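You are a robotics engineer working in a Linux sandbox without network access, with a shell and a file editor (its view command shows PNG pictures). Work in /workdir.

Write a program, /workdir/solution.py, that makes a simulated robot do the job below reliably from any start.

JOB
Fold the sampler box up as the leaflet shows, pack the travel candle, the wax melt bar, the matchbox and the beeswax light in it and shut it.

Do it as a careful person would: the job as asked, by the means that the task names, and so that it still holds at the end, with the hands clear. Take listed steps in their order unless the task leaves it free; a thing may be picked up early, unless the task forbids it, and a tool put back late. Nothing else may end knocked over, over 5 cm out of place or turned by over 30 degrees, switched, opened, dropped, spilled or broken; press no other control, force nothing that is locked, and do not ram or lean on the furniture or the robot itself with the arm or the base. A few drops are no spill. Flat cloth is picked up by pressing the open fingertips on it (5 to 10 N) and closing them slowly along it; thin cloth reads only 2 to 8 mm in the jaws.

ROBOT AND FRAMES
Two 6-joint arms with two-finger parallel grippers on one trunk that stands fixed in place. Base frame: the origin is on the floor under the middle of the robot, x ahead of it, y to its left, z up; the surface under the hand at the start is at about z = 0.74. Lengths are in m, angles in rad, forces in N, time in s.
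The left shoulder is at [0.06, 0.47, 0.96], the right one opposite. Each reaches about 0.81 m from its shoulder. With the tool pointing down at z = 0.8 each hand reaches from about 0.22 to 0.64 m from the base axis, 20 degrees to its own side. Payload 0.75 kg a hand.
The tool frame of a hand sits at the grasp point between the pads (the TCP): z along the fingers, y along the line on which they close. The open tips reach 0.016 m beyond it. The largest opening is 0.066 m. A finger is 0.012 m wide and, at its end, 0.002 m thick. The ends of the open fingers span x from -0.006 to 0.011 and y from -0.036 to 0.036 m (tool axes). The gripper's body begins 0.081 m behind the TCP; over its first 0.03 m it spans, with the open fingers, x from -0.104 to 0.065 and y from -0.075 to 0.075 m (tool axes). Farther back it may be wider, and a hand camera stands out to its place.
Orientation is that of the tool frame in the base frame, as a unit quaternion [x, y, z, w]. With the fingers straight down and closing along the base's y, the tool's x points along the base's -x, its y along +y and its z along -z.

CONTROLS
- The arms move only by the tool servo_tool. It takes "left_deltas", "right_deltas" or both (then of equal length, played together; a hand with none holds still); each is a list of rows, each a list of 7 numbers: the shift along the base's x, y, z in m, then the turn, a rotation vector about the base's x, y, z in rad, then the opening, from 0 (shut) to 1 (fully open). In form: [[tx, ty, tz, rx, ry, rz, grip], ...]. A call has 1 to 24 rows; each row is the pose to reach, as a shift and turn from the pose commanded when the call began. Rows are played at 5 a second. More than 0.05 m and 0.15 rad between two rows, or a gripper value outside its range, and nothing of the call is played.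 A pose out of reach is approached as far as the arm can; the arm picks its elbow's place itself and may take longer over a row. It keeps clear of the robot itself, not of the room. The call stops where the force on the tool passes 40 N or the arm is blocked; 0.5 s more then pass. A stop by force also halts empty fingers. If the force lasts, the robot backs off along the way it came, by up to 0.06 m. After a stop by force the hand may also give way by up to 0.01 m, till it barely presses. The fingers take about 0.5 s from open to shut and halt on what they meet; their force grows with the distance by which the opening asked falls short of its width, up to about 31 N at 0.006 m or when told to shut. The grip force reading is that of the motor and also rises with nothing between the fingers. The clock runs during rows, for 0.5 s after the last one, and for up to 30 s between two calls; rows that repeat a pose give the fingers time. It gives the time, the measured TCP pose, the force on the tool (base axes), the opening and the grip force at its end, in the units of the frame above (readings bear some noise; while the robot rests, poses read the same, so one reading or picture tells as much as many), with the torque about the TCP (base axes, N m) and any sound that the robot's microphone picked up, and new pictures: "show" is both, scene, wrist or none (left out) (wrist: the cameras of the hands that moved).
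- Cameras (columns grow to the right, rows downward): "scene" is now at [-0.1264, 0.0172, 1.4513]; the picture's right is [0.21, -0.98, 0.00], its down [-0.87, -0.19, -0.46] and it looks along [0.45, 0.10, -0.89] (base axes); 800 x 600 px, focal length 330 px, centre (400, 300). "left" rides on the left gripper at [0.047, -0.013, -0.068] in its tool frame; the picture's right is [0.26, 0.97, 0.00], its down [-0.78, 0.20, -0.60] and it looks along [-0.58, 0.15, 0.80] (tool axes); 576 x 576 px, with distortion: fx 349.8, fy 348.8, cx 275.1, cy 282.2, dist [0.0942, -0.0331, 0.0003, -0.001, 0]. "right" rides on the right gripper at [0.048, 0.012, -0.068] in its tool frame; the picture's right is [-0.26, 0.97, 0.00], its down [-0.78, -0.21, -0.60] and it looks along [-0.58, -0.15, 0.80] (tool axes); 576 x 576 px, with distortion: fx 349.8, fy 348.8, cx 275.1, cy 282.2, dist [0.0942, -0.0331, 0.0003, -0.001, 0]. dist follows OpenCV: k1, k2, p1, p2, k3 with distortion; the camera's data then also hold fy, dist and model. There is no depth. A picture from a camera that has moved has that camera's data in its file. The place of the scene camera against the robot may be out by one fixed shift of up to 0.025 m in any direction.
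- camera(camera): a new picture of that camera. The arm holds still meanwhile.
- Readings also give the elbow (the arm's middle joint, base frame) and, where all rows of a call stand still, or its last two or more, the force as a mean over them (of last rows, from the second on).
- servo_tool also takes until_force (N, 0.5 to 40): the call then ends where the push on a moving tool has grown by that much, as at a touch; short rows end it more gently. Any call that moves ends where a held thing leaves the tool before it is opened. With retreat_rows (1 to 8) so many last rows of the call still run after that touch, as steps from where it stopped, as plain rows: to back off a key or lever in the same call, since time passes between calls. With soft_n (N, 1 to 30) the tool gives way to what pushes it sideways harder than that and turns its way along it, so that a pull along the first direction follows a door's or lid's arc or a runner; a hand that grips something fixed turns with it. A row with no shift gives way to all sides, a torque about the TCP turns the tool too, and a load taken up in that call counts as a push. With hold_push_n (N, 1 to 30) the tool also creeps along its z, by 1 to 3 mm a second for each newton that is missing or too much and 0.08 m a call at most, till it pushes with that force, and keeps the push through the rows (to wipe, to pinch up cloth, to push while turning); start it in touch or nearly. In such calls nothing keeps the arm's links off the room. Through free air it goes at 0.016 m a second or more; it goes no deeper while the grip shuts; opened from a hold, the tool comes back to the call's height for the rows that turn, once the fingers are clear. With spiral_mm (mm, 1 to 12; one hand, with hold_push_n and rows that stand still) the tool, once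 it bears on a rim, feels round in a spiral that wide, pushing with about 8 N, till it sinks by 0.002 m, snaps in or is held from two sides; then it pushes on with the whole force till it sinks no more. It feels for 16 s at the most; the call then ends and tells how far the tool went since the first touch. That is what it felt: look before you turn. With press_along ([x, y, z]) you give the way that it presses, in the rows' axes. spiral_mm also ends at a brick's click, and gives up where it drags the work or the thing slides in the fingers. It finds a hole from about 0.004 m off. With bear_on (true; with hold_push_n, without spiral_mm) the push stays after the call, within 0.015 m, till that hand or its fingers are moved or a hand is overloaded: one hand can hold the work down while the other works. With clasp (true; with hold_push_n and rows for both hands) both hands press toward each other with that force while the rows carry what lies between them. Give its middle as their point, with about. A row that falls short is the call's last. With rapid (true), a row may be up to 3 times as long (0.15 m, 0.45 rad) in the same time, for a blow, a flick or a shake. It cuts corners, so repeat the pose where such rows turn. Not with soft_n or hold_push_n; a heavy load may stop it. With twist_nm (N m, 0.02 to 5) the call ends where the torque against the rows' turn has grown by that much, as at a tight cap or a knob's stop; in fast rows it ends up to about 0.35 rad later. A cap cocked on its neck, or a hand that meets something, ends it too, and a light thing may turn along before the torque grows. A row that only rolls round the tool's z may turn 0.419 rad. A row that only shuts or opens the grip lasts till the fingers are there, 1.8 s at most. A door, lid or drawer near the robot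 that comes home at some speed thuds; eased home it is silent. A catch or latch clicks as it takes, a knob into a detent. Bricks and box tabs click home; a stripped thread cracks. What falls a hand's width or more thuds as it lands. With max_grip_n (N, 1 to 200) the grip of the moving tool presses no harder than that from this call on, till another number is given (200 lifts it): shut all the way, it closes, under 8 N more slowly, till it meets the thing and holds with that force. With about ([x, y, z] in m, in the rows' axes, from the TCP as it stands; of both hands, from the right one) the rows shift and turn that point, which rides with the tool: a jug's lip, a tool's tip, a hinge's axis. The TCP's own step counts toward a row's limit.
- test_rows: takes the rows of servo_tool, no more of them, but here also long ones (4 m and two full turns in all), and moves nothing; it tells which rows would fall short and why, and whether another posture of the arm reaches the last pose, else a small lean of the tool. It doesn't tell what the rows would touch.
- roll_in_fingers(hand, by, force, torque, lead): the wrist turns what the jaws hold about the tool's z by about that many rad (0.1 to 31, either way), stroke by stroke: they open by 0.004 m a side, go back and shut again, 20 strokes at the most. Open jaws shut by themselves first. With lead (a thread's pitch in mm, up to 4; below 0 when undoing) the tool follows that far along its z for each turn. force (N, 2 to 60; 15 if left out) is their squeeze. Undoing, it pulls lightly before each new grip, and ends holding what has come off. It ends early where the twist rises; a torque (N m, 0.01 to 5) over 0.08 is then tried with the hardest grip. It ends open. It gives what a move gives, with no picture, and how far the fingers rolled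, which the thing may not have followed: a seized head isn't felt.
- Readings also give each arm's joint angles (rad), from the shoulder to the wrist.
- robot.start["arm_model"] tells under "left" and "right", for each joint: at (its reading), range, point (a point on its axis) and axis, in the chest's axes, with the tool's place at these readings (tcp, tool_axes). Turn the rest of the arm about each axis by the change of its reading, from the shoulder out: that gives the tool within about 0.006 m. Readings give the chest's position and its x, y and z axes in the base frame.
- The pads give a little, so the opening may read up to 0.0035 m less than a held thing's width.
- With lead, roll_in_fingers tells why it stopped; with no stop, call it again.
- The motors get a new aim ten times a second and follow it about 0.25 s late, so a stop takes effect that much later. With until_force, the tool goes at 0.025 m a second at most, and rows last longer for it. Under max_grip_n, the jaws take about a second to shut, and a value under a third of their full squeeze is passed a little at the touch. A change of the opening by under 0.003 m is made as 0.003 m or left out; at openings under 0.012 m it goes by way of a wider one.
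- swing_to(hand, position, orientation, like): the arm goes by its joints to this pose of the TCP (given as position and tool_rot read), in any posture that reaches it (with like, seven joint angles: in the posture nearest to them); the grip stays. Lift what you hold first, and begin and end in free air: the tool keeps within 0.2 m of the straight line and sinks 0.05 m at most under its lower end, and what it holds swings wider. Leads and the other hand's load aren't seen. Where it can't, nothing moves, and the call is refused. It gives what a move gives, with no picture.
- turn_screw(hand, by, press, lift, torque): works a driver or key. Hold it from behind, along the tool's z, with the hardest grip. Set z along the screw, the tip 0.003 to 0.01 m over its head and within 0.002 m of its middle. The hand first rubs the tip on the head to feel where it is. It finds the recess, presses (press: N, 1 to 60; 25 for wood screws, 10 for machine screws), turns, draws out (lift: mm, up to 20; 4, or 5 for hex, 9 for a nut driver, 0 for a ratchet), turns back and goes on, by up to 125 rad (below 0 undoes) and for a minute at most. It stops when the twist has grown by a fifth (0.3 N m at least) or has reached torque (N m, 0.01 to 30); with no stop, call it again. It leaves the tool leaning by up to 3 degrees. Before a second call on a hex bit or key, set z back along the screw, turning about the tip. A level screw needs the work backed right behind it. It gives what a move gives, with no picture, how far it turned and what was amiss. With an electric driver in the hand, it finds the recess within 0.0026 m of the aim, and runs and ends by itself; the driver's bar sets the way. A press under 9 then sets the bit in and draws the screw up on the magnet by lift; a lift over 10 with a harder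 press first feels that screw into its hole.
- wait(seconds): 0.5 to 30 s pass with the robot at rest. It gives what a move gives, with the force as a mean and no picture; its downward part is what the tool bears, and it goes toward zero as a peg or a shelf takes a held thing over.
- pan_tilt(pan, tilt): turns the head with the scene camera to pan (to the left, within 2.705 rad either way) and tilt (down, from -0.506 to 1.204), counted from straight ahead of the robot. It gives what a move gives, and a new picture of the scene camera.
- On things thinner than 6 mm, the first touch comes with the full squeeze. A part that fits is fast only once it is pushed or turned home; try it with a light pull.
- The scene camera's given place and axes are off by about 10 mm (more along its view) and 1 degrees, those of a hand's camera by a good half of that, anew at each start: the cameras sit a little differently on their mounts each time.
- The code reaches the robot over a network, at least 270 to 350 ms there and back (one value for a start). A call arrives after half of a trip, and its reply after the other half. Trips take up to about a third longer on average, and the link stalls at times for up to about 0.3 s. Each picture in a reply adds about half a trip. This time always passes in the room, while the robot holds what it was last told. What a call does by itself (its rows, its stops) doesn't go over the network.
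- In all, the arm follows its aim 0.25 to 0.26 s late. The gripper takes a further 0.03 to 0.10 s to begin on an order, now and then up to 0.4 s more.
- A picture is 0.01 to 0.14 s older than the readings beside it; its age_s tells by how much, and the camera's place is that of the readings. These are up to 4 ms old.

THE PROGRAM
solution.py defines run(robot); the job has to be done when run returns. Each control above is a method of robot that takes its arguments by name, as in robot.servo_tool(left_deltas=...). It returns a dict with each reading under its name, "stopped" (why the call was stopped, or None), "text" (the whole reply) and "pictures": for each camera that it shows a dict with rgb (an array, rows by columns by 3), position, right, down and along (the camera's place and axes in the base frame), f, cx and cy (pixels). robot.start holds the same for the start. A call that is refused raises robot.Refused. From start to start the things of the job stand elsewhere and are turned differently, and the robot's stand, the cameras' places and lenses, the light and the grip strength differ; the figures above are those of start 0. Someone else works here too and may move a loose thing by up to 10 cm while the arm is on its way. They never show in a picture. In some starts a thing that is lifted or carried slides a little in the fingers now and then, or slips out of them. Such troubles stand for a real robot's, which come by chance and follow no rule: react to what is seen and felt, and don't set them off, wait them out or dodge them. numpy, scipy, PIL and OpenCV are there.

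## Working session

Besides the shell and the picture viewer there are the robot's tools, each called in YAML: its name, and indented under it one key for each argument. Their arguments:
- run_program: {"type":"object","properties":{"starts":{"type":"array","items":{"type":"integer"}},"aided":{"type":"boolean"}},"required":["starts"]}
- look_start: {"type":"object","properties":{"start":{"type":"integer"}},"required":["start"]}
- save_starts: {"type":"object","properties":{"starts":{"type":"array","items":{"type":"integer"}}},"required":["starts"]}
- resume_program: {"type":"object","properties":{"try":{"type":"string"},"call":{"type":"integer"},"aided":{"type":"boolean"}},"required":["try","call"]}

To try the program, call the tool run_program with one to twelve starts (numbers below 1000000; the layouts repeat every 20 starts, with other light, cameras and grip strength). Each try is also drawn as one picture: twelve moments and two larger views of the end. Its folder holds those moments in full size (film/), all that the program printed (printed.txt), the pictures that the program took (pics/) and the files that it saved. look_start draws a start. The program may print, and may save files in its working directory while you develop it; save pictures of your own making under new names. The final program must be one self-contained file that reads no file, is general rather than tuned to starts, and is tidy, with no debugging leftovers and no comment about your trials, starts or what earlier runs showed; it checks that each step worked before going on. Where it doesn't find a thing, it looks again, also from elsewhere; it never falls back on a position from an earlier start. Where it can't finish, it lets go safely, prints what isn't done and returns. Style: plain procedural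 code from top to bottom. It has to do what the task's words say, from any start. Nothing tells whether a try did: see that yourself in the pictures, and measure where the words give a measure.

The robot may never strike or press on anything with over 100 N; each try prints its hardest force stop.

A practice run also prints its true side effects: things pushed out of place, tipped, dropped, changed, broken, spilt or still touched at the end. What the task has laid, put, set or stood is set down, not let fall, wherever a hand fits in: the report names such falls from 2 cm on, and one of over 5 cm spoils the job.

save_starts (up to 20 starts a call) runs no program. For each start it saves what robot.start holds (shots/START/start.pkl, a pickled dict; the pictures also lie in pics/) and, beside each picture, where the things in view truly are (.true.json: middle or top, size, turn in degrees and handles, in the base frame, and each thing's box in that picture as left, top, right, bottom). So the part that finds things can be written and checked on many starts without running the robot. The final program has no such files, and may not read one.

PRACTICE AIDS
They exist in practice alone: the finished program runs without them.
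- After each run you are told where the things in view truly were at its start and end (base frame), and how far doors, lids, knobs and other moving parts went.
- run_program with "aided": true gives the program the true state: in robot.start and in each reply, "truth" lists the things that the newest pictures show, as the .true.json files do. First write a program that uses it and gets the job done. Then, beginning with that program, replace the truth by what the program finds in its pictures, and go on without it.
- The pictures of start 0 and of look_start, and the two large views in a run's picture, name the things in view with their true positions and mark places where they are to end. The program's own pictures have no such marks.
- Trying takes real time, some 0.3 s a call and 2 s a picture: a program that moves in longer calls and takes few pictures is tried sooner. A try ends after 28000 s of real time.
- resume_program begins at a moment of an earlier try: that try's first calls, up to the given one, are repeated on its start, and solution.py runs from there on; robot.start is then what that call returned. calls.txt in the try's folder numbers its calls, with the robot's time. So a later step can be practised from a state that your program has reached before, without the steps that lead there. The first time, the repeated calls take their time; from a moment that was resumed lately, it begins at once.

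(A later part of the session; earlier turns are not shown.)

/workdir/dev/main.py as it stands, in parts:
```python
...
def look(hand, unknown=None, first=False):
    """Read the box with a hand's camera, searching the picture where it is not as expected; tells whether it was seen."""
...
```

run_program:
  starts: [18,4,12,7,9,1]
  aided: true

```text
start 18: the program ran to its end; ended at 1411 s after 641 calls; force stops 0; side effects: none; picture: runs/097_start18/film.png
truly, at the start (base frame, m): sampler box middle [0.33, 0.031, 0.741], turned 175.0 degrees; travel candle middle [0.303, -0.377, 0.75], turned 62.0 degrees; sampler box inside top [0.33, 0.029, 0.743], turned 175.0 degrees; wax melt bar middle [0.657, -0.252, 0.749], turned 48.0 degrees; matchbox middle [0.478, -0.328, 0.748], turned -47.0 degrees; beeswax light middle [0.55, 0.284, 0.749], turned 149.0 degrees; sampler box front wall middle [0.339, 0.137, 0.741], turned to -0.0 degrees (shut 90.0, open 0.0); sampler box wall top middle [0.341, 0.164, 0.741], turned to -0.0 degrees (shut 90.0, open 0.0); sampler box left side middle [0.441, 0.022, 0.741], turned to 0.0 degrees (shut 90.0, open 0.0); sampler box left front ear middle [0.449, 0.129, 0.741], turned to -0.0 degrees (shut 90.0, open 0.0); sampler box inner wall middle [0.343, 0.192, 0.741], turned to 0.0 degrees (shut 90.0, open 0.0); sampler box right side middle [0.219, 0.04, 0.741], turned to 0.0 degrees (shut 90.0, open 0.0); sampler box right front ear middle [0.228, 0.147, 0.741], turned to -0.0 degrees (shut 90.0, open 0.0); sampler box back wall middle [0.321, -0.075, 0.741], turned to -0.0 degrees (shut 90.0, open 0.0); sampler box left back ear middle [0.432, -0.084, 0.741], turned to 0.0 degrees (shut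 90.0, open 0.0); sampler box right back ear middle [0.211, -0.066, 0.741], turned to 0.0 degrees (shut 90.0, open 0.0)
truly, at the end (base frame, m): sampler box middle [0.388, -0.003, 0.741], turned 178.0 degrees; travel candle middle [0.343, -0.029, 0.753], turned 45.0 degrees; sampler box inside top [0.388, -0.005, 0.743], turned 178.0 degrees; wax melt bar middle [0.417, -0.037, 0.752], turned -3.0 degrees; matchbox middle [0.348, 0.029, 0.751], turned -2.0 degrees; beeswax light middle [0.43, 0.022, 0.752], turned 26.0 degrees; fan vane middle [0.362, 0.655, 0.764], turned 0.0 degrees; sampler box lid flap middle [0.384, -0.092, 0.941], turned to 59.3 degrees (shut 90.0, open 0.0); fan vane middle [0.362, 0.71, 0.764], turned 0.0 degrees; sampler box lid middle [0.383, -0.113, 0.856], turned to 42.5 degrees (shut 90.0, open 0.0); fan vane middle [0.527, 0.655, 0.764], turned 0.0 degrees; sampler box right lid wing middle [0.303, -0.091, 0.858], turned to 92.3 degrees (shut 90.0, open 0.0); sampler box left lid wing middle [0.466, -0.097, 0.858], turned to 90.8 degrees (shut 90.0, open 0.0); fan vane middle [0.362, 0.765, 0.764], turned 0.0 degrees; fan vane middle [0.527, 0.71, 0.764], turned 0.0 degrees; sampler box wall top middle [0.391, 0.075, 0.791], turned to 83.0 degrees (shut 90.0, open 0.0)
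truly, parts that move: sampler box front wall turns from 90 (shut) to 0 (open) degrees: -0 at the start, -1.7 to 91.2 on the way, 89.4 at the end; sampler box wall top turns from 90 (shut) to 0 (open) degrees: -0 at the start, -0.3 to 97.9 on the way, 83 at the end; sampler box left side turns from 90 (shut) to 0 (open) degrees: 0 at the start, 0 to 147.5 on the way, 88.9 at the end; sampler box left front ear turns from 90 (shut) to 0 (open) degrees: -0 at the start, -30.2 to 150.8 on the way, 89.6 at the end; sampler box inner wall turns from 90 (shut) to 0 (open) degrees: 0 at the start, -1.6 to 107.7 on the way, 96.1 at the end; sampler box right side turns from 90 (shut) to 0 (open) degrees: 0 at the start, 0 to 145.1 on the way, 88.8 at the end; sampler box right front ear turns from 90 (shut) to 0 (open) degrees: -0 at the start, -24.4 to 138.2 on the way, 89.7 at the end; sampler box back wall turns from 90 (shut) to 0 (open) degrees: -0 at the start, -1.4 to 90.5 on the way, 50 at the end
pack: the move was stopped: stopped in row 6 (right hand): the held thing left the tool; the commanded pose is now the measured one
tuck flap: the box is not seen
tuck flap: the box is not seen
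False

start 4: the program ran to its end; ended at 1426 s after 661 calls; force stops 0; side effects: none; picture: runs/097_start4/film.png
truly, at the start (base frame, m): sampler box middle [0.453, 0.16, 0.741], turned 168.0 degrees; travel candle middle [0.602, -0.297, 0.75], turned 148.0 degrees; sampler box inside top [0.452, 0.158, 0.743], turned 168.0 degrees; wax melt bar middle [0.513, -0.352, 0.749], turned -99.0 degrees; matchbox middle [0.359, -0.276, 0.748], turned -160.0 degrees; beeswax light middle [0.444, 0.404, 0.749], turned -39.0 degrees; sampler box right back ear middle [0.323, 0.079, 0.741], turned to 0.0 degrees (shut 90.0, open 0.0); sampler box right side middle [0.344, 0.182, 0.741], turned to 0.0 degrees (shut 90.0, open 0.0); sampler box back wall middle [0.431, 0.056, 0.741], turned to -0.0 degrees (shut 90.0, open 0.0); sampler box right lid wing middle [0.312, -0.026, 0.741], turned to 0.0 degrees (shut 90.0, open 0.0); sampler box lid middle [0.411, -0.043, 0.741], turned to 0.0 degrees (shut 90.0, open 0.0); sampler box right front ear middle [0.366, 0.287, 0.741], turned to -0.0 degrees (shut 90.0, open 0.0); sampler box lid flap middle [0.392, -0.138, 0.741], turned to 0.0 degrees (shut 90.0, open 0.0); sampler box front wall middle [0.474, 0.264, 0.741], turned to -0.0 degrees (shut 90.0, open 0.0); sampler box left back ear middle [0.54, 0.034, 0.741], turned to 0.0 degrees (shut 90.0, open 0.0); sampler box left side middle [0.562, 0.138, 0.741], turned to 0.0 degrees (shut 90.0, open 0.0)
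truly, at the end (base frame, m): sampler box middle [0.376, 0.012, 0.741], turned 178.0 degrees; travel candle middle [0.334, -0.02, 0.753], turned 132.0 degrees; sampler box inside top [0.376, 0.01, 0.743], turned 178.0 degrees; wax melt bar middle [0.411, -0.025, 0.752], turned 179.0 degrees; matchbox middle [0.343, 0.04, 0.751], turned 177.0 degrees; beeswax light middle [0.427, 0.034, 0.752], turned -31.0 degrees; sampler box lid flap middle [0.374, -0.077, 0.94], turned to 63.8 degrees (shut 90.0, open 0.0); sampler box lid middle [0.373, -0.098, 0.856], turned to 42.1 degrees (shut 90.0, open 0.0); sampler box right lid wing middle [0.293, -0.077, 0.858], turned to 93.7 degrees (shut 90.0, open 0.0); sampler box wall top middle [0.379, 0.09, 0.791], turned to 81.8 degrees (shut 90.0, open 0.0); sampler box left lid wing middle [0.455, -0.082, 0.858], turned to 90.5 degrees (shut 90.0, open 0.0); sampler box front wall middle [0.379, 0.094, 0.766], turned to 89.5 degrees (shut 90.0, open 0.0); fan vane middle [0.462, 0.755, 0.764], turned 0.0 degrees; sampler box inner wall middle [0.379, 0.086, 0.767], turned to 97.3 degrees (shut 90.0, open 0.0); sampler box back wall middle [0.373, -0.086, 0.76], turned to 50.0 degrees (shut 90.0, open 0.0); sampler box right back ear middle [0.314, -0.067, 0.767], turned to 86.0 degrees (shut 90.0, open 0.0)
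truly, parts that move: sampler box right back ear turns from 90 (shut) to 0 (open) degrees: 0 at the start, -21.4 to 140.6 on the way, 86 at the end; sampler box right side turns from 90 (shut) to 0 (open) degrees: 0 at the start, 0 to 144 on the way, 88.7 at the end; sampler box back wall turns from 90 (shut) to 0 (open) degrees: -0 at the start, -1.4 to 90.5 on the way, 50 at the end; sampler box right lid wing turns from 90 (shut) to 0 (open) degrees: 0 at the start, 0 to 161.8 on the way, 93.7 at the end; sampler box lid turns from 90 (shut) to 0 (open) degrees: 0 at the start, -0.3 to 74.9 on the way, 42.1 at the end; sampler box right front ear turns from 90 (shut) to 0 (open) degrees: -0 at the start, -21.4 to 146 on the way, 89.9 at the end; sampler box lid flap turns from 90 (shut) to 0 (open) degrees: 0 at the start, 0 to 111.9 on the way, 63.8 at the end; sampler box front wall turns from 90 (shut) to 0 (open) degrees: -0 at the start, -0.9 to 91.1 on the way, 89.5 at the end
pack: the box is not seen
tuck flap: the box is not seen
tuck flap: the box is not seen
False

start 12: the program ran to its end; ended at 742 s after 343 calls; force stops 0; side effects: sampler front is still touched; sampler inner is still touched; picture: runs/097_start12/film.png
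truly, at the start (base frame, m): sampler box middle [0.407, 0.041, 0.741], turned -4.0 degrees; travel candle middle [0.35, -0.4, 0.75], turned -133.0 degrees; sampler box inside top [0.407, 0.042, 0.743], turned -4.0 degrees; wax melt bar middle [0.498, -0.362, 0.749], turned 61.0 degrees; matchbox middle [0.311, -0.269, 0.748], turned -139.0 degrees; beeswax light middle [0.536, 0.482, 0.749], turned 92.0 degrees; sampler box left side middle [0.296, 0.049, 0.741], turned to 0.0 degrees (shut 90.0, open 0.0); sampler box left back ear middle [0.304, 0.154, 0.741], turned to 0.0 degrees (shut 90.0, open 0.0); sampler box back wall middle [0.415, 0.147, 0.741], turned to -0.0 degrees (shut 90.0, open 0.0); sampler box left front ear middle [0.289, -0.059, 0.741], turned to -0.0 degrees (shut 90.0, open 0.0); sampler box front wall middle [0.399, -0.065, 0.741], turned to -0.0 degrees (shut 90.0, open 0.0); sampler box left lid wing middle [0.321, 0.258, 0.741], turned to 0.0 degrees (shut 90.0, open 0.0); sampler box lid middle [0.422, 0.247, 0.741], turned to 0.0 degrees (shut 90.0, open 0.0); sampler box right side middle [0.518, 0.033, 0.741], turned to 0.0 degrees (shut 90.0, open 0.0); sampler box right back ear middle [0.525, 0.138, 0.741], turned to 0.0 degrees (shut 90.0, open 0.0); sampler box wall top middle [0.397, -0.093, 0.741], turned to -0.0 degrees (shut 90.0, open 0.0)
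truly, at the end (base frame, m): sampler box middle [0.33, -0.389, 0.938], turned 1.0 degrees; travel candle middle [0.35, -0.4, 0.75], turned -133.0 degrees; sampler box inside top [0.33, -0.387, 0.938], turned 1.0 degrees; wax melt bar middle [0.498, -0.362, 0.749], turned 61.0 degrees; beeswax light middle [0.536, 0.482, 0.749], turned 92.0 degrees; sampler box front wall middle [0.331, -0.44, 1.008], turned to 86.7 degrees (shut 90.0, open 0.0); sampler box inner wall middle [0.33, -0.419, 1.005], turned to 100.7 degrees (shut 90.0, open 0.0); sampler box wall top middle [0.331, -0.423, 1.029], turned to 41.6 degrees (shut 90.0, open 0.0); sampler box left front ear middle [0.272, -0.437, 1.006], turned to 89.3 degrees (shut 90.0, open 0.0); sampler box left side middle [0.242, -0.375, 0.958], turned to 87.7 degrees (shut 90.0, open 0.0); sampler box right side middle [0.417, -0.373, 0.957], turned to 87.7 degrees (shut 90.0, open 0.0); sampler box right back ear middle [0.389, -0.309, 0.91], turned to 86.3 degrees (shut 90.0, open 0.0); sampler box left back ear middle [0.269, -0.308, 0.908], turned to 80.0 degrees (shut 90.0, open 0.0); sampler box back wall middle [0.329, -0.304, 0.874], turned to -0.4 degrees (shut 90.0, open 0.0); sampler box lid middle [0.328, -0.224, 0.812], turned to 0.2 degrees (shut 90.0, open 0.0); sampler box left lid wing middle [0.227, -0.223, 0.811], turned to 0.3 degrees (shut 90.0, open 0.0)
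truly, parts that move: sampler box left side turns from 90 (shut) to 0 (open) degrees: 0 at the start, 0 to 146.7 on the way, 87.7 at the end; sampler box left back ear turns from 90 (shut) to 0 (open) degrees: 0 at the start, -27.9 to 140.2 on the way, 80 at the end; sampler box back wall turns from 90 (shut) to 0 (open) degrees: -0 at the start, -1.5 to 0.6 on the way, -0.4 at the end; sampler box left front ear turns from 90 (shut) to 0 (open) degrees: -0 at the start, -27.9 to 138.9 on the way, 89.3 at the end; sampler box front wall turns from 90 (shut) to 0 (open) degrees: -0 at the start, -2.3 to 91.6 on the way, 86.7 at the end; sampler box left lid wing turns from 90 (shut) to 0 (open) degrees: 0 at the start, 0 to 0.4 on the way, 0.3 at the end; sampler box lid turns from 90 (shut) to 0 (open) degrees: 0 at the start, -0.4 to 1.2 on the way, 0.2 at the end; sampler box right side turns from 90 (shut) to 0 (open) degrees: 0 at the start, 0 to 145.2 on the way, 87.7 at the end
roll front: the inner wall's tabs have not clicked home
roll front: the box is not seen
False

start 7: the program ran to its end; ended at 1335 s after 638 calls; force stops 0; side effects: none; picture: runs/097_start7/film.png
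truly, at the start (base frame, m): sampler box middle [0.454, 0.077, 0.741], turned 157.0 degrees; travel candle middle [0.511, -0.29, 0.75], turned 103.0 degrees; sampler box inside top [0.454, 0.075, 0.743], turned 157.0 degrees; wax melt bar middle [0.45, -0.385, 0.749], turned 3.0 degrees; matchbox middle [0.655, -0.183, 0.748], turned 8.0 degrees; beeswax light middle [0.423, 0.427, 0.749], turned 41.0 degrees; sampler box right side middle [0.352, 0.121, 0.741], turned to 0.0 degrees (shut 90.0, open 0.0); sampler box right back ear middle [0.31, 0.024, 0.741], turned to 0.0 degrees (shut 90.0, open 0.0); sampler box right front ear middle [0.395, 0.22, 0.741], turned to -0.0 degrees (shut 90.0, open 0.0); sampler box right lid wing middle [0.278, -0.076, 0.741], turned to 0.0 degrees (shut 90.0, open 0.0); sampler box front wall middle [0.497, 0.175, 0.741], turned to -0.0 degrees (shut 90.0, open 0.0); sampler box back wall middle [0.412, -0.02, 0.741], turned to -0.0 degrees (shut 90.0, open 0.0); sampler box lid middle [0.372, -0.113, 0.741], turned to -0.0 degrees (shut 90.0, open 0.0); sampler box lid flap middle [0.333, -0.202, 0.741], turned to 0.0 degrees (shut 90.0, open 0.0); sampler box wall top middle [0.508, 0.2, 0.741], turned to -0.0 degrees (shut 90.0, open 0.0); sampler box inner wall middle [0.519, 0.225, 0.741], turned to 0.0 degrees (shut 90.0, open 0.0)
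truly, at the end (base frame, m): sampler box middle [0.38, 0.004, 0.741], turned 180.0 degrees; travel candle middle [0.335, -0.022, 0.753], turned 88.0 degrees; sampler box inside top [0.38, 0.002, 0.743], turned 180.0 degrees; wax melt bar middle [0.415, -0.034, 0.752], turned 1.0 degrees; matchbox middle [0.339, 0.034, 0.751], turned -1.0 degrees; beeswax light middle [0.425, 0.029, 0.752], turned 26.0 degrees; sampler box lid flap middle [0.38, -0.084, 0.942], turned to 58.0 degrees (shut 90.0, open 0.0); sampler box lid middle [0.379, -0.105, 0.856], turned to 42.7 degrees (shut 90.0, open 0.0); fan vane middle [0.462, 0.705, 0.764], turned 0.0 degrees; sampler box right lid wing middle [0.299, -0.086, 0.858], turned to 93.0 degrees (shut 90.0, open 0.0); sampler box left lid wing middle [0.461, -0.087, 0.858], turned to 91.3 degrees (shut 90.0, open 0.0); sampler box wall top middle [0.381, 0.082, 0.791], turned to 84.6 degrees (shut 90.0, open 0.0); fan vane middle [0.462, 0.76, 0.764], turned 0.0 degrees; sampler box front wall middle [0.381, 0.086, 0.766], turned to 89.4 degrees (shut 90.0, open 0.0); sampler box back wall middle [0.379, -0.093, 0.76], turned to 50.1 degrees (shut 90.0, open 0.0); sampler box inner wall middle [0.381, 0.079, 0.767], turned to 94.6 degrees (shut 90.0, open 0.0)
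truly, parts that move: sampler box right side turns from 90 (shut) to 0 (open) degrees: 0 at the start, 0 to 145.4 on the way, 88.9 at the end; sampler box right back ear turns from 90 (shut) to 0 (open) degrees: 0 at the start, -25.4 to 140.2 on the way, 86.1 at the end; sampler box right front ear turns from 90 (shut) to 0 (open) degrees: -0 at the start, -25.4 to 141.9 on the way, 89.6 at the end; sampler box right lid wing turns from 90 (shut) to 0 (open) degrees: 0 at the start, -0.1 to 160.4 on the way, 93 at the end; sampler box front wall turns from 90 (shut) to 0 (open) degrees: -0 at the start, -1.6 to 91.2 on the way, 89.4 at the end; sampler box back wall turns from 90 (shut) to 0 (open) degrees: -0 at the start, -1.4 to 90.5 on the way, 50.1 at the end; sampler box lid turns from 90 (shut) to 0 (open) degrees: -0 at the start, -0.3 to 75.7 on the way, 42.7 at the end; sampler box lid flap turns from 90 (shut) to 0 (open) degrees: 0 at the start, 0 to 107.4 on the way, 58 at the end
tuck flap: the box is not seen
tuck flap: the box is not seen
False

start 9: the program ran to its end; ended at 890 s after 399 calls; force stops 0; side effects: none; picture: runs/097_start9/film.png
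truly, at the start (base frame, m): sampler box middle [0.46, 0.078, 0.741], turned 166.0 degrees; travel candle middle [0.66, -0.229, 0.75], turned -116.0 degrees; sampler box inside top [0.459, 0.076, 0.743], turned 166.0 degrees; wax melt bar middle [0.37, -0.476, 0.749], turned -136.0 degrees; matchbox middle [0.466, -0.339, 0.748], turned -11.0 degrees; beeswax light middle [0.693, 0.322, 0.749], turned -48.0 degrees; sampler box lid flap middle [0.384, -0.216, 0.741], turned to 0.0 degrees (shut 90.0, open 0.0); sampler box lid middle [0.408, -0.123, 0.741], turned to 0.0 degrees (shut 90.0, open 0.0); sampler box left lid wing middle [0.505, -0.151, 0.741], turned to 0.0 degrees (shut 90.0, open 0.0); sampler box right lid wing middle [0.31, -0.101, 0.741], turned to 0.0 degrees (shut 90.0, open 0.0); sampler box back wall middle [0.433, -0.025, 0.741], turned to -0.0 degrees (shut 90.0, open 0.0); sampler box left back ear middle [0.541, -0.052, 0.741], turned to 0.0 degrees (shut 90.0, open 0.0); sampler box right side middle [0.352, 0.105, 0.741], turned to 0.0 degrees (shut 90.0, open 0.0); sampler box right back ear middle [0.326, 0.003, 0.741], turned to 0.0 degrees (shut 90.0, open 0.0); sampler box right front ear middle [0.379, 0.209, 0.741], turned to -0.0 degrees (shut 90.0, open 0.0); sampler box left side middle [0.568, 0.05, 0.741], turned to 0.0 degrees (shut 90.0, open 0.0)
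truly, at the end (base frame, m): sampler box middle [0.411, -0.025, 0.742], turned 180.0 degrees; travel candle middle [0.66, -0.229, 0.75], turned -116.0 degrees; sampler box inside top [0.411, -0.027, 0.743], turned 180.0 degrees; wax melt bar middle [0.37, -0.476, 0.749], turned -136.0 degrees; matchbox middle [0.49, -0.413, 0.748], turned 9.0 degrees; beeswax light middle [0.693, 0.322, 0.749], turned -48.0 degrees; sampler box wall top middle [0.411, 0.053, 0.791], turned to 75.8 degrees (shut 90.0, open 0.0); sampler box inner wall middle [0.411, 0.05, 0.768], turned to 103.2 degrees (shut 90.0, open 0.0); sampler box front wall middle [0.411, 0.057, 0.766], turned to 89.6 degrees (shut 90.0, open 0.0); sampler box left front ear middle [0.469, 0.053, 0.767], turned to 89.6 degrees (shut 90.0, open 0.0); sampler box right front ear middle [0.353, 0.053, 0.767], turned to 89.6 degrees (shut 90.0, open 0.0); sampler box left side middle [0.498, -0.025, 0.766], turned to 88.6 degrees (shut 90.0, open 0.0); sampler box right side middle [0.324, -0.025, 0.766], turned to 88.6 degrees (shut 90.0, open 0.0); sampler box lid middle [0.41, -0.232, 0.741], turned to 0.0 degrees (shut 90.0, open 0.0); sampler box lid flap middle [0.41, -0.329, 0.742], turned to 0.1 degrees (shut 90.0, open 0.0); sampler box left back ear middle [0.47, -0.105, 0.767], turned to 87.2 degrees (shut 90.0, open 0.0)
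truly, parts that move: sampler box lid flap turns from 90 (shut) to 0 (open) degrees: 0 at the start, 0 to 0.2 on the way, 0.1 at the end; sampler box lid turns from 90 (shut) to 0 (open) degrees: 0 at the start, -0.4 to 1.2 on the way, 0 at the end; sampler box left lid wing turns from 90 (shut) to 0 (open) degrees: 0 at the start, 0 to 0.3 on the way, 0.2 at the end; sampler box right lid wing turns from 90 (shut) to 0 (open) degrees: 0 at the start, 0 to 0.5 on the way, 0.3 at the end; sampler box back wall turns from 90 (shut) to 0 (open) degrees: -0 at the start, -1.5 to 1.7 on the way, -0.1 at the end; sampler box left back ear turns from 90 (shut) to 0 (open) degrees: 0 at the start, -30.1 to 152 on the way, 87.2 at the end; sampler box right side turns from 90 (shut) to 0 (open) degrees: 0 at the start, -0.1 to 146.1 on the way, 88.6 at the end; sampler box right back ear turns from 90 (shut) to 0 (open) degrees: 0 at the start, -27.3 to 139.8 on the way, 80.1 at the end
roll front: the inner wall's tabs have not clicked home
roll front: the inner wall's tabs have not clicked home
False

start 1: the program ran to its end; ended at 1125 s after 511 calls; force stops 0; side effects: melt bar is still touched; picture: runs/097_start1/film.png
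truly, at the start (base frame, m): sampler box middle [0.482, -0.072, 0.741], turned 29.0 degrees; travel candle middle [0.351, -0.288, 0.75], turned -129.0 degrees; sampler box inside top [0.481, -0.07, 0.743], turned 29.0 degrees; wax melt bar middle [0.398, -0.398, 0.749], turned 7.0 degrees; matchbox middle [0.568, -0.365, 0.748], turned 47.0 degrees; beeswax light middle [0.467, 0.344, 0.749], turned 11.0 degrees; sampler box left front ear middle [0.438, -0.22, 0.741], turned to -0.0 degrees (shut 90.0, open 0.0); sampler box left lid wing middle [0.291, 0.062, 0.741], turned to 0.0 degrees (shut 90.0, open 0.0); sampler box left back ear middle [0.333, -0.034, 0.741], turned to 0.0 degrees (shut 90.0, open 0.0); sampler box lid middle [0.38, 0.109, 0.741], turned to 0.0 degrees (shut 90.0, open 0.0); sampler box back wall middle [0.43, 0.021, 0.741], turned to -0.0 degrees (shut 90.0, open 0.0); sampler box inner wall middle [0.561, -0.213, 0.741], turned to 0.0 degrees (shut 90.0, open 0.0); sampler box left side middle [0.385, -0.127, 0.741], turned to 0.0 degrees (shut 90.0, open 0.0); sampler box wall top middle [0.548, -0.189, 0.741], turned to -0.0 degrees (shut 90.0, open 0.0); sampler box front wall middle [0.534, -0.164, 0.741], turned to -0.0 degrees (shut 90.0, open 0.0); sampler box lid flap middle [0.333, 0.193, 0.741], turned to 0.0 degrees (shut 90.0, open 0.0)
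truly, at the end (base frame, m): sampler box middle [0.385, 0.001, 0.741], turned 1.0 degrees; travel candle middle [0.305, -0.333, 0.75], turned -129.0 degrees; sampler box inside top [0.385, 0.002, 0.743], turned 1.0 degrees; wax melt bar middle [0.415, -0.033, 0.812], turned 1.0 degrees; matchbox middle [0.568, -0.365, 0.748], turned 47.0 degrees; beeswax light middle [0.522, 0.36, 0.749], turned 18.0 degrees; sampler box wall top middle [0.386, -0.078, 0.791], turned to 85.4 degrees (shut 90.0, open 0.0); sampler box inner wall middle [0.386, -0.074, 0.767], turned to 93.7 degrees (shut 90.0, open 0.0); sampler box right front ear middle [0.444, -0.077, 0.767], turned to 89.6 degrees (shut 90.0, open 0.0); sampler box front wall middle [0.386, -0.081, 0.766], turned to 89.4 degrees (shut 90.0, open 0.0); sampler box right side middle [0.472, 0.002, 0.766], turned to 89.0 degrees (shut 90.0, open 0.0); sampler box right back ear middle [0.443, 0.082, 0.766], turned to 85.2 degrees (shut 90.0, open 0.0); sampler box left side middle [0.298, -0.001, 0.766], turned to 89.0 degrees (shut 90.0, open 0.0); sampler box left back ear middle [0.323, 0.082, 0.766], turned to 81.1 degrees (shut 90.0, open 0.0); sampler box back wall middle [0.383, 0.107, 0.741], turned to -0.0 degrees (shut 90.0, open 0.0); sampler box lid middle [0.381, 0.208, 0.741], turned to -0.0 degrees (shut 90.0, open 0.0)
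truly, parts that move: sampler box left front ear turns from 90 (shut) to 0 (open) degrees: -0 at the start, -27.9 to 144.5 on the way, 89.6 at the end; sampler box left lid wing turns from 90 (shut) to 0 (open) degrees: 0 at the start, 0 to 154.3 on the way, 89.9 at the end; sampler box left back ear turns from 90 (shut) to 0 (open) degrees: 0 at the start, -27.9 to 142.6 on the way, 81.1 at the end; sampler box lid turns from 90 (shut) to 0 (open) degrees: 0 at the start, -0.4 to 1.2 on the way, -0 at the end; sampler box back wall turns from 90 (shut) to 0 (open) degrees: -0 at the start, -1.4 to 1 on the way, -0 at the end; sampler box inner wall turns from 90 (shut) to 0 (open) degrees: 0 at the start, -0.7 to 109.2 on the way, 93.7 at the end; sampler box left side turns from 90 (shut) to 0 (open) degrees: 0 at the start, 0 to 146.7 on the way, 89 at the end; sampler box wall top turns from 90 (shut) to 0 (open) degrees: -0 at the start, -0.3 to 97.9 on the way, 85.4 at the end
pack: the box is not seen
pack: the box is not seen
False
```

```bash
cd /workdir/runs; for s in 18 4 12 7 9 1; do echo "--- $s"; grep "cal .* res (" 097_start$s/trace.txt | grep ") (.*) (" | cut -c1-150; grep -c "look.*FAILED" 097_start$s/trace.txt;  grep "== " 097_start$s/trace.txt | awk '{printf "%s:%s:%s ",$1,$3,$(NF-1)}'; echo; grep " F " 097_start$s/trace.txt | awk '{printf "%s:%s:%s ",$1,$4,$8}'; echo; done
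```

```text
--- 18
#15 cal l (-1.2 -0.1 -0.1 3.2 3.1 0.7) res (1 -1 1) (0 0 -0) (-1 1 -1) (-1 0 -1) (0 0 0) (-0 0 1) (-10.5 -2.8 0.1)
#28 cal r (-1.8 -0.4 0.3 6.7 -1.3 -1.0) res (-0 0 0) (-1 0 -1) (-1 1 1) (1 -0 -0) (2 0 -0) (1 -0 -0) (-0.0 5.0 1.3)
8
#0:find_blank:t=0 #31:clear_away:t=68 #31:clear_away:t=68 #43:clear_away:t=91 #43:clear_away:t=91 #43:raise_sides:t=91 #152:fold_ears:t=319 #207:fold_ears:t=453 #254:roll_front:t=566 #337:fold_wings:t=725 #436:pack:t=964 #490:pack:t=1073 #509:pack:t=1114 #528:pack:t=1152 #546:raise_lid:t=1196 #585:lower_lid:t=1286 #626:tuck_flap:t=1360 

--- 4
#15 cal l (1.6 0.2 -0.1 -4.3 -1.2 1.2) res (-1 -2 -1) (0 1 -0) (0 -0 -2) (-0 -1 0) (-0 2 1) (0 -0 2) (2.9 -0.5 -0.4)
#28 cal r (-1.1 -0.4 0.1 3.8 -1.5 -0.3) res (-2 0 -0) (-0 -0 -1) (1 -0 2) (0 -0 0) (1 0 -0) (0 -0 -1) (6.1 3.1 0.2)
8
#0:find_blank:t=0 #31:clear_away:t=69 #43:clear_away:t=93 #57:clear_away:t=117 #57:clear_away:t=117 #57:raise_sides:t=117 #178:fold_ears:t=364 #223:fold_ears:t=489 #272:roll_front:t=606 #358:fold_wings:t=766 #467:pack:t=1011 #519:pack:t=1118 #540:pack:t=1161 #558:pack:t=1200 #576:raise_lid:t=1239 #607:lower_lid:t=1314 #648:tuck_flap:t=1391 

--- 12
#15 cal r (0.2 -0.2 0.5 -0.4 -0.3 1.8) res (1 -1 -0) (1 -1 1) (-2 2 -2) (-1 1 -1) (-0 -1 -0) (0 0 0) (-2.9 1.3 0.3)
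#28 cal l (0.6 0.2 -0.1 -2.3 0.4 -1.8) res (2 1 -1) (1 2 1) (-3 -4 4) (0 -0 -1) (-1 1 -1) (0 -1 -0) (-0.9 0.6 -0.1)
0
#0:find_blank:t=0 #31:clear_away:t=67 #31:clear_away:t=67 #43:clear_away:t=89 #43:clear_away:t=89 #43:raise_sides:t=89 #163:fold_ears:t=338 #217:fold_ears:t=473 #262:roll_front:t=580 

--- 7
#15 cal l (1.3 0.2 -0.4 -3.2 0.2 -2.6) res (-1 -2 -0) (0 1 -0) (-0 -1 -1) (-0 -1 -0) (0 1 0) (1 1 1) (-1.3 -0.8 -1.2)
#28 cal r (-0.6 -0.3 0.1 3.2 -2.6 -5.0) res (-0 -0 0) (-1 -0 0) (0 0 1) (1 -0 0) (1 1 -1) (1 -0 -1) (5.5 5.3 -0.2)
6
#0:find_blank:t=0 #31:clear_away:t=68 #43:clear_away:t=87 #43:clear_away:t=87 #55:clear_away:t=107 #55:raise_sides:t=107 #175:fold_ears:t=344 #214:fold_ears:t=441 #260:roll_front:t=553 #347:fold_wings:t=715 #451:pack:t=948 #476:pack:t=998 #508:pack:t=1060 #536:pack:t=1116 #555:raise_lid:t=1155 #584:lower_lid:t=1225 #625:tuck_flap:t=1297 

--- 9
#15 cal l (0.8 0.0 0.1 -2.0 0.7 2.5) res (-1 -0 -0) (0 -0 -0) (-1 -1 -0) (1 -0 0) (0 0 -0) (0 2 -0) (-4.1 -1.1 -0.8)
#28 cal r (-1.4 -0.2 0.2 4.2 0.2 -0.3) res (1 -0 -0) (-2 -0 -0) (0 0 -0) (-0 1 -0) (-0 -1 0) (1 -0 0) (-1.0 1.8 -0.3)
3
#0:find_blank:t=0 #31:clear_away:t=71 #31:clear_away:t=71 #43:clear_away:t=93 #43:clear_away:t=93 #43:raise_sides:t=93 #160:fold_ears:t=341 #218:fold_ears:t=490 #269:roll_front:t=613 

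--- 1
#15 cal r (-1.5 -0.2 -0.2 3.2 -0.1 -0.9) res (-2 3 2) (0 1 -1) (1 0 0) (-1 -1 -1) (1 -3 -0) (0 -0 -1) (5.1 -1.6 -0.3)
#28 cal l (0.9 -0.0 -0.1 -1.7 -1.9 -1.5) res (1 -1 -0) (-1 0 1) (0 -0 -0) (-1 1 -0) (1 -0 -0) (0 1 1) (4.4 -1.2 -0.1)
4
#0:find_blank:t=0 #31:clear_away:t=72 #31:clear_away:t=72 #31:clear_away:t=72 #43:clear_away:t=94 #55:raise_sides:t=115 #186:fold_ears:t=388 #225:fold_ears:t=488 #270:roll_front:t=598 #359:fold_wings:t=769 #468:pack:t=1028 
```

```bash
cd /workdir/runs; for s in 12 9 7; do echo "--- $s"; sed -n '/== roll_front/,/== fold_wings/p' 097_start$s/trace.txt | grep -v " F [lr] " | head -36 | cut -c1-150 | sed 's/raise_front/rf/'; done
```

```text
--- 12
#262 == roll_front t=580 real=882
#264 look l 0.97 r=(0 -0 0) d=(-0 1 1)   
#268 look l 0.99 r=(0 -0 -0) d=(-1 0 -1)   
#273 look r 0.89 r=(-0 0 -0) d=(2 -3 0) front=0/0 top=0/-0 inner=0/0  
#281 look r 0.89 r=(-0 0 0) d=(2 -2 1) front=0/-0 top=3/5 inner=1/-1 T: box=(410 22 0 0) 
#291 look r 0.87 r=(-0 0 0) d=(1 -1 1) front=26/27 top=15/11 inner=0/2 T:side-=83 
#295 rf r tip=(-7 -132 69) miss=(-1 -1 -2) F=(-1 -2 -5) w=0 T:front=48 top=14
#297 rf r tip=(-7 -84 87) miss=(1 -1 -1) F=(-4 -6 2) w=0 T:front=81 top=17 inner=5 fear-=88
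#299 rf r tip=(-8 -55 77) miss=(4 -3 3) F=(-5 -7 4) w=0 T:front=92 top=37 inner=13 fear+=103 side-=82 fear-=99
#301 rf r tip=(-7 -46 55) miss=(0 4 10) F=(-6 -6 8) w=0 T:top=54 inner=39 fear+=97 side-=84 fear-=97
#303 rf r tip=(-5 -53 35) miss=(-2 7 7) F=(-0 5 8) w=0 T:front=88 top=52 inner=85 side+=85 fear+=89 side-=85 fear-=89
#307 look r 0.90 r=(-1 -0 0) d=(-1 3 -2) front=48/50 top=46/28 inner=33/50 T:fear+=88 fear-=83 
#311 roll r tip=(-5 -75 61) miss=(2 -2 -1) F=(-1 -2 -5) w=66 T:front=66 side-=83 fear-=85
#313 roll r tip=(-5 -60 65) miss=(4 -3 -2) F=(-6 -8 2) w=66 T:front=90 fear+=91 fear-=91
#315 go r tip=(-6 -60 47) miss=(4 -4 0) F=(-6 -10 2) w=42 T:top=33 inner=61 side+=84 fear+=94 fear-=94
#317 go r tip=(-6 -61 41) miss=(3 -1 4) F=(-6 -8 4) w=39 T:top=38 inner=74
#319 go r tip=(-6 -63 38) miss=(2 4 11) F=(-6 -8 7) w=36 T:inner=88
#321 STOP stopped in row 5 (right hand): the held thing left the tool; the comma
#323 go r tip=(-6 -77 6) miss=(1 -2 -3) F=(0 0 4) w=27 T:top=46 inner=109 side+=87 fear+=90 side-=87 fear-=90 box=(409 15 0 0)
#325 go r tip=(-6 -79 4) miss=(-0 -0 -3) F=(7 10 0) w=20 T:inner=118
#327 go r tip=(-6 -86 4) miss=(-1 -1 -4) F=(8 10 0) w=10 T:top=58 inner=122
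#329 go r tip=(-7 -86 3) miss=(2 2 7) F=(6 7 3) w=8 T: box=(408 14 6 0) tilt=4
#331 go r tip=(-6 -85 2) miss=(3 4 9) F=(-1 0 14) w=9 T:top=60 inner=119 box=(408 14 1 0)
#333 go r tip=(-6 -85 2) miss=(3 4 9) F=(-1 1 16) w=9 
#335 roll r tip=(-5 -84 3) miss=(1 1 1) F=(-1 -1 -3) w=20 T:top=51 inner=115 box=(409 11 1 0)
#338 roll front: the inner wall's tabs have not clicked home
#342 find_box -0.03 (300 -148 12) T:front=87 top=42 inner=101 box=(330 -389 197 1) tilt=37
#343 find_box -0.03 (296 -148 13) T: box=(330 -389 197 1) tilt=37
#343 roll front: the box is not seen
#343 saved z
--- 9
#269 == roll_front t=613 real=917
#271 look r 0.96 r=(0 -0 -0) d=(-0 -1 0)   
#275 look r 0.83 r=(0 -0 0) d=(-1 0 -1)   
#282 look l 0.94 r=(0 1 0) d=(3 3 1) front=0/0 top=1/-0 inner=0/0  
#289 look l 0.94 r=(-0 0 -0) d=(1 2 2) front=0/-0 top=3/6 inner=3/1  
#296 look l 0.93 r=(0 -0 -0) d=(0 0 1) front=28/28 top=9/8 inner=4/3  
#300 rf l tip=(4 -131 70) miss=(-3 -1 -1) F=(1 -2 -4) w=0 T:front=50 top=11
#302 rf l tip=(6 -85 88) miss=(-2 -1 0) F=(5 -5 2) w=0 T:front=81 top=14 inner=6 fear+=88
#304 rf l tip=(6 -56 77) miss=(-6 -3 3) F=(5 -8 3) w=0 T:front=91 top=34 inner=15 side+=83 fear+=94 fear-=96
#306 rf l tip=(5 -48 52) miss=(-2 3 6) F=(7 -5 5) w=0 T:front=88 top=82 side+=88 side-=88 fear-=94
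#308 rf l tip=(5 -53 36) miss=(2 8 8) F=(-1 7 6) w=0 T:top=97 inner=32 side+=90 fear+=90 side-=90 fear-=90
#312 look l 0.94 r=(0 -0 -0) d=(-0 -0 -2) front=48/49 top=55/56 inner=20/18 T:side+=85 fear+=84 side-=86 fear-=87 
#316 roll l tip=(4 -75 60) miss=(-2 -2 -2) F=(1 -3 -4) w=66 T:front=69 fear+=86
#318 roll l tip=(5 -62 64) miss=(-5 -5 -2) F=(5 -8 4) w=66 T:front=88 fear+=93 fear-=91
#320 go l tip=(5 -61 47) miss=(-5 -5 1) F=(3 -8 3) w=44 T:front=91 top=65 inner=21 fear+=97 fear-=97 box=(409 -27 0 -180)
#322 go l tip=(5 -63 44) miss=(-5 -2 7) F=(6 -11 7) w=39 T:inner=36
#324 go l tip=(5 -66 32) miss=(-3 1 5) F=(6 -8 4) w=35 T:top=95 inner=31 side+=90 fear+=92 side-=90 fear-=92
#327 go l tip=(4 -73 16) miss=(-3 2 7) F=(-2 4 7) w=26 T:top=98 inner=59 fear+=91 fear-=91 box=(409 -24 0 -180)
#329 go l tip=(3 -75 15) miss=(-2 3 8) F=(-7 10 -0) w=23 T:front=89 top=95 inner=65
#331 go l tip=(3 -80 16) miss=(-1 5 8) F=(-7 10 0) w=17 T:top=80 inner=87 box=(409 -21 0 180)
#333 go l tip=(3 -81 15) miss=(-4 7 19) F=(1 1 5) w=10 T:top=70 inner=107
#335 go l tip=(5 -86 1) miss=(-4 4 8) F=(-3 6 14) w=11 T: box=(408 -18 1 180)
#337 go l tip=(6 -86 1) miss=(-4 4 8) F=(-3 5 13) w=11 
#339 roll l tip=(5 -87 1) miss=(-1 -1 1) F=(-6 8 -4) w=19 
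#342 roll front: the inner wall's tabs have not clicked home
#346 find_box 0.84 (406 -16 180) 
#346 spy bar (369 -473) err (-1 3) 1
#346 spy matchbox (491 -413) err (1 0) 0
#346 spy candle (664 -227) err (4 2) 0
#346 spy light (696 326) err (3 4) -18
#348 look r 0.56 FAILED r=(1 0 0) d=(-2 -3 2)    !top=55/70 !inner=20/108 !fear+=84/90
#348 find_box 0.21 (413 -98 184) 
#348 look r 0.49 FAILED r=(0 -0 4) d=(5 -26 -1)    !top=56/70 !inner=20/108 !fear+=83/90
#350 look r 0.61 r=(0 -0 0) d=(-2 -1 1)    !top=55/70 !inner=20/108 !fear+=83/90
#358 look r 0.61 r=(0 0 -1) d=(-1 -2 1)  T:side+=88 box=(412 -26 1 -180)  !top=55/70 !inner=20/108 !fear+=84/90
#362 look r 0.74 r=(-0 0 1) d=(-0 4 -1)    !front=48/90 !top=55/70 !inner=20/108 !fear+=84/90
--- 7
#260 == roll_front t=553 real=777
#262 look r 0.93 r=(0 -0 -0) d=(0 0 0)   
#266 look r 0.84 r=(-0 -0 0) d=(-1 0 -1)   
#273 look l 0.94 r=(0 0 -0) d=(1 0 1) front=0/0 top=0/-0 inner=1/0  
#283 look l 0.94 r=(0 0 -0) d=(2 2 3) front=0/0 top=5/6 inner=5/3 T: box=(400 -25 0 179) 
#293 look l 0.94 r=(0 -0 0) d=(-1 1 -1) front=26/26 top=2/9 inner=13/5  
#297 rf l tip=(5 -131 71) miss=(-1 -0 0) F=(0 -1 -4) w=0 T:front=49 top=12
#299 rf l tip=(9 -83 89) miss=(1 -0 1) F=(4 -4 3) w=0 T:front=81 top=15 inner=8 side+=82 fear+=88
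#301 rf l tip=(7 -55 78) miss=(-4 -2 4) F=(4 -7 5) w=0 T:front=91 top=33 inner=17 fear+=94 fear-=98
#303 rf l tip=(7 -47 53) miss=(-0 4 8) F=(5 -4 6) w=0 T:front=89 top=77 side+=87 side-=87 fear-=95
#305 rf l tip=(7 -53 36) miss=(4 8 8) F=(-1 7 6) w=0 T:front=87 top=91 inner=42 side+=90 fear+=89 side-=90 fear-=89
#309 look l 0.93 r=(0 -0 -0) d=(-0 -1 -2) front=48/49 top=53/52 inner=25/23 T:side+=84 fear+=82 side-=85 fear-=87 
#313 roll l tip=(6 -74 61) miss=(-1 -2 -1) F=(-0 -2 -4) w=66 T:front=69 side+=83 fear+=86
#315 roll l tip=(7 -61 64) miss=(-2 -4 -3) F=(4 -7 2) w=66 T:front=91 top=50 fear+=96 fear-=94
#317 go l tip=(6 -62 48) miss=(-5 -5 1) F=(3 -9 2) w=42 T:top=56 inner=33 fear+=98 fear-=102
#319 go l tip=(5 -62 45) miss=(-4 -2 8) F=(5 -9 8) w=39 T:inner=48 side+=84 fear-=99
#321 go l tip=(6 -66 31) miss=(-2 1 4) F=(4 -7 4) w=35 T:top=89 inner=42 side+=89 fear+=92 side-=89 fear-=92
#323 STOP stopped in row 5 (left hand): the held thing left the tool; the comman
#325 go l tip=(7 -74 11) miss=(0 1 1) F=(5 -3 8) w=27 T:top=97 inner=61 fear+=90 fear-=90 box=(400 -22 0 179)
#327 go l tip=(4 -77 12) miss=(-2 2 4) F=(-3 6 0) w=20 T:front=89 top=84 inner=82
#329 go l tip=(5 -83 11) miss=(-0 2 3) F=(-6 9 -0) w=9 T:top=74 inner=107
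#331 go l tip=(5 -83 10) miss=(-3 5 14) F=(-3 4 8) w=8 T: box=(402 -21 4 179) tilt=2
#332 heard: click, click
#333 go l tip=(6 -85 2) miss=(-3 4 9) F=(-3 4 15) w=9 T:top=81 inner=99 box=(401 -18 1 179)
#335 go l tip=(6 -85 2) miss=(-3 4 9) F=(-2 4 17) w=9 
#337 roll l tip=(6 -86 2) miss=(-0 -0 0) F=(-5 6 -2) w=20 
#342 look l 0.90 r=(-1 0 0) d=(-2 -6 1)    !top=88/81 !inner=91/98 !fear+=84/90
#347 == fold_wings t=715 real=1038
```

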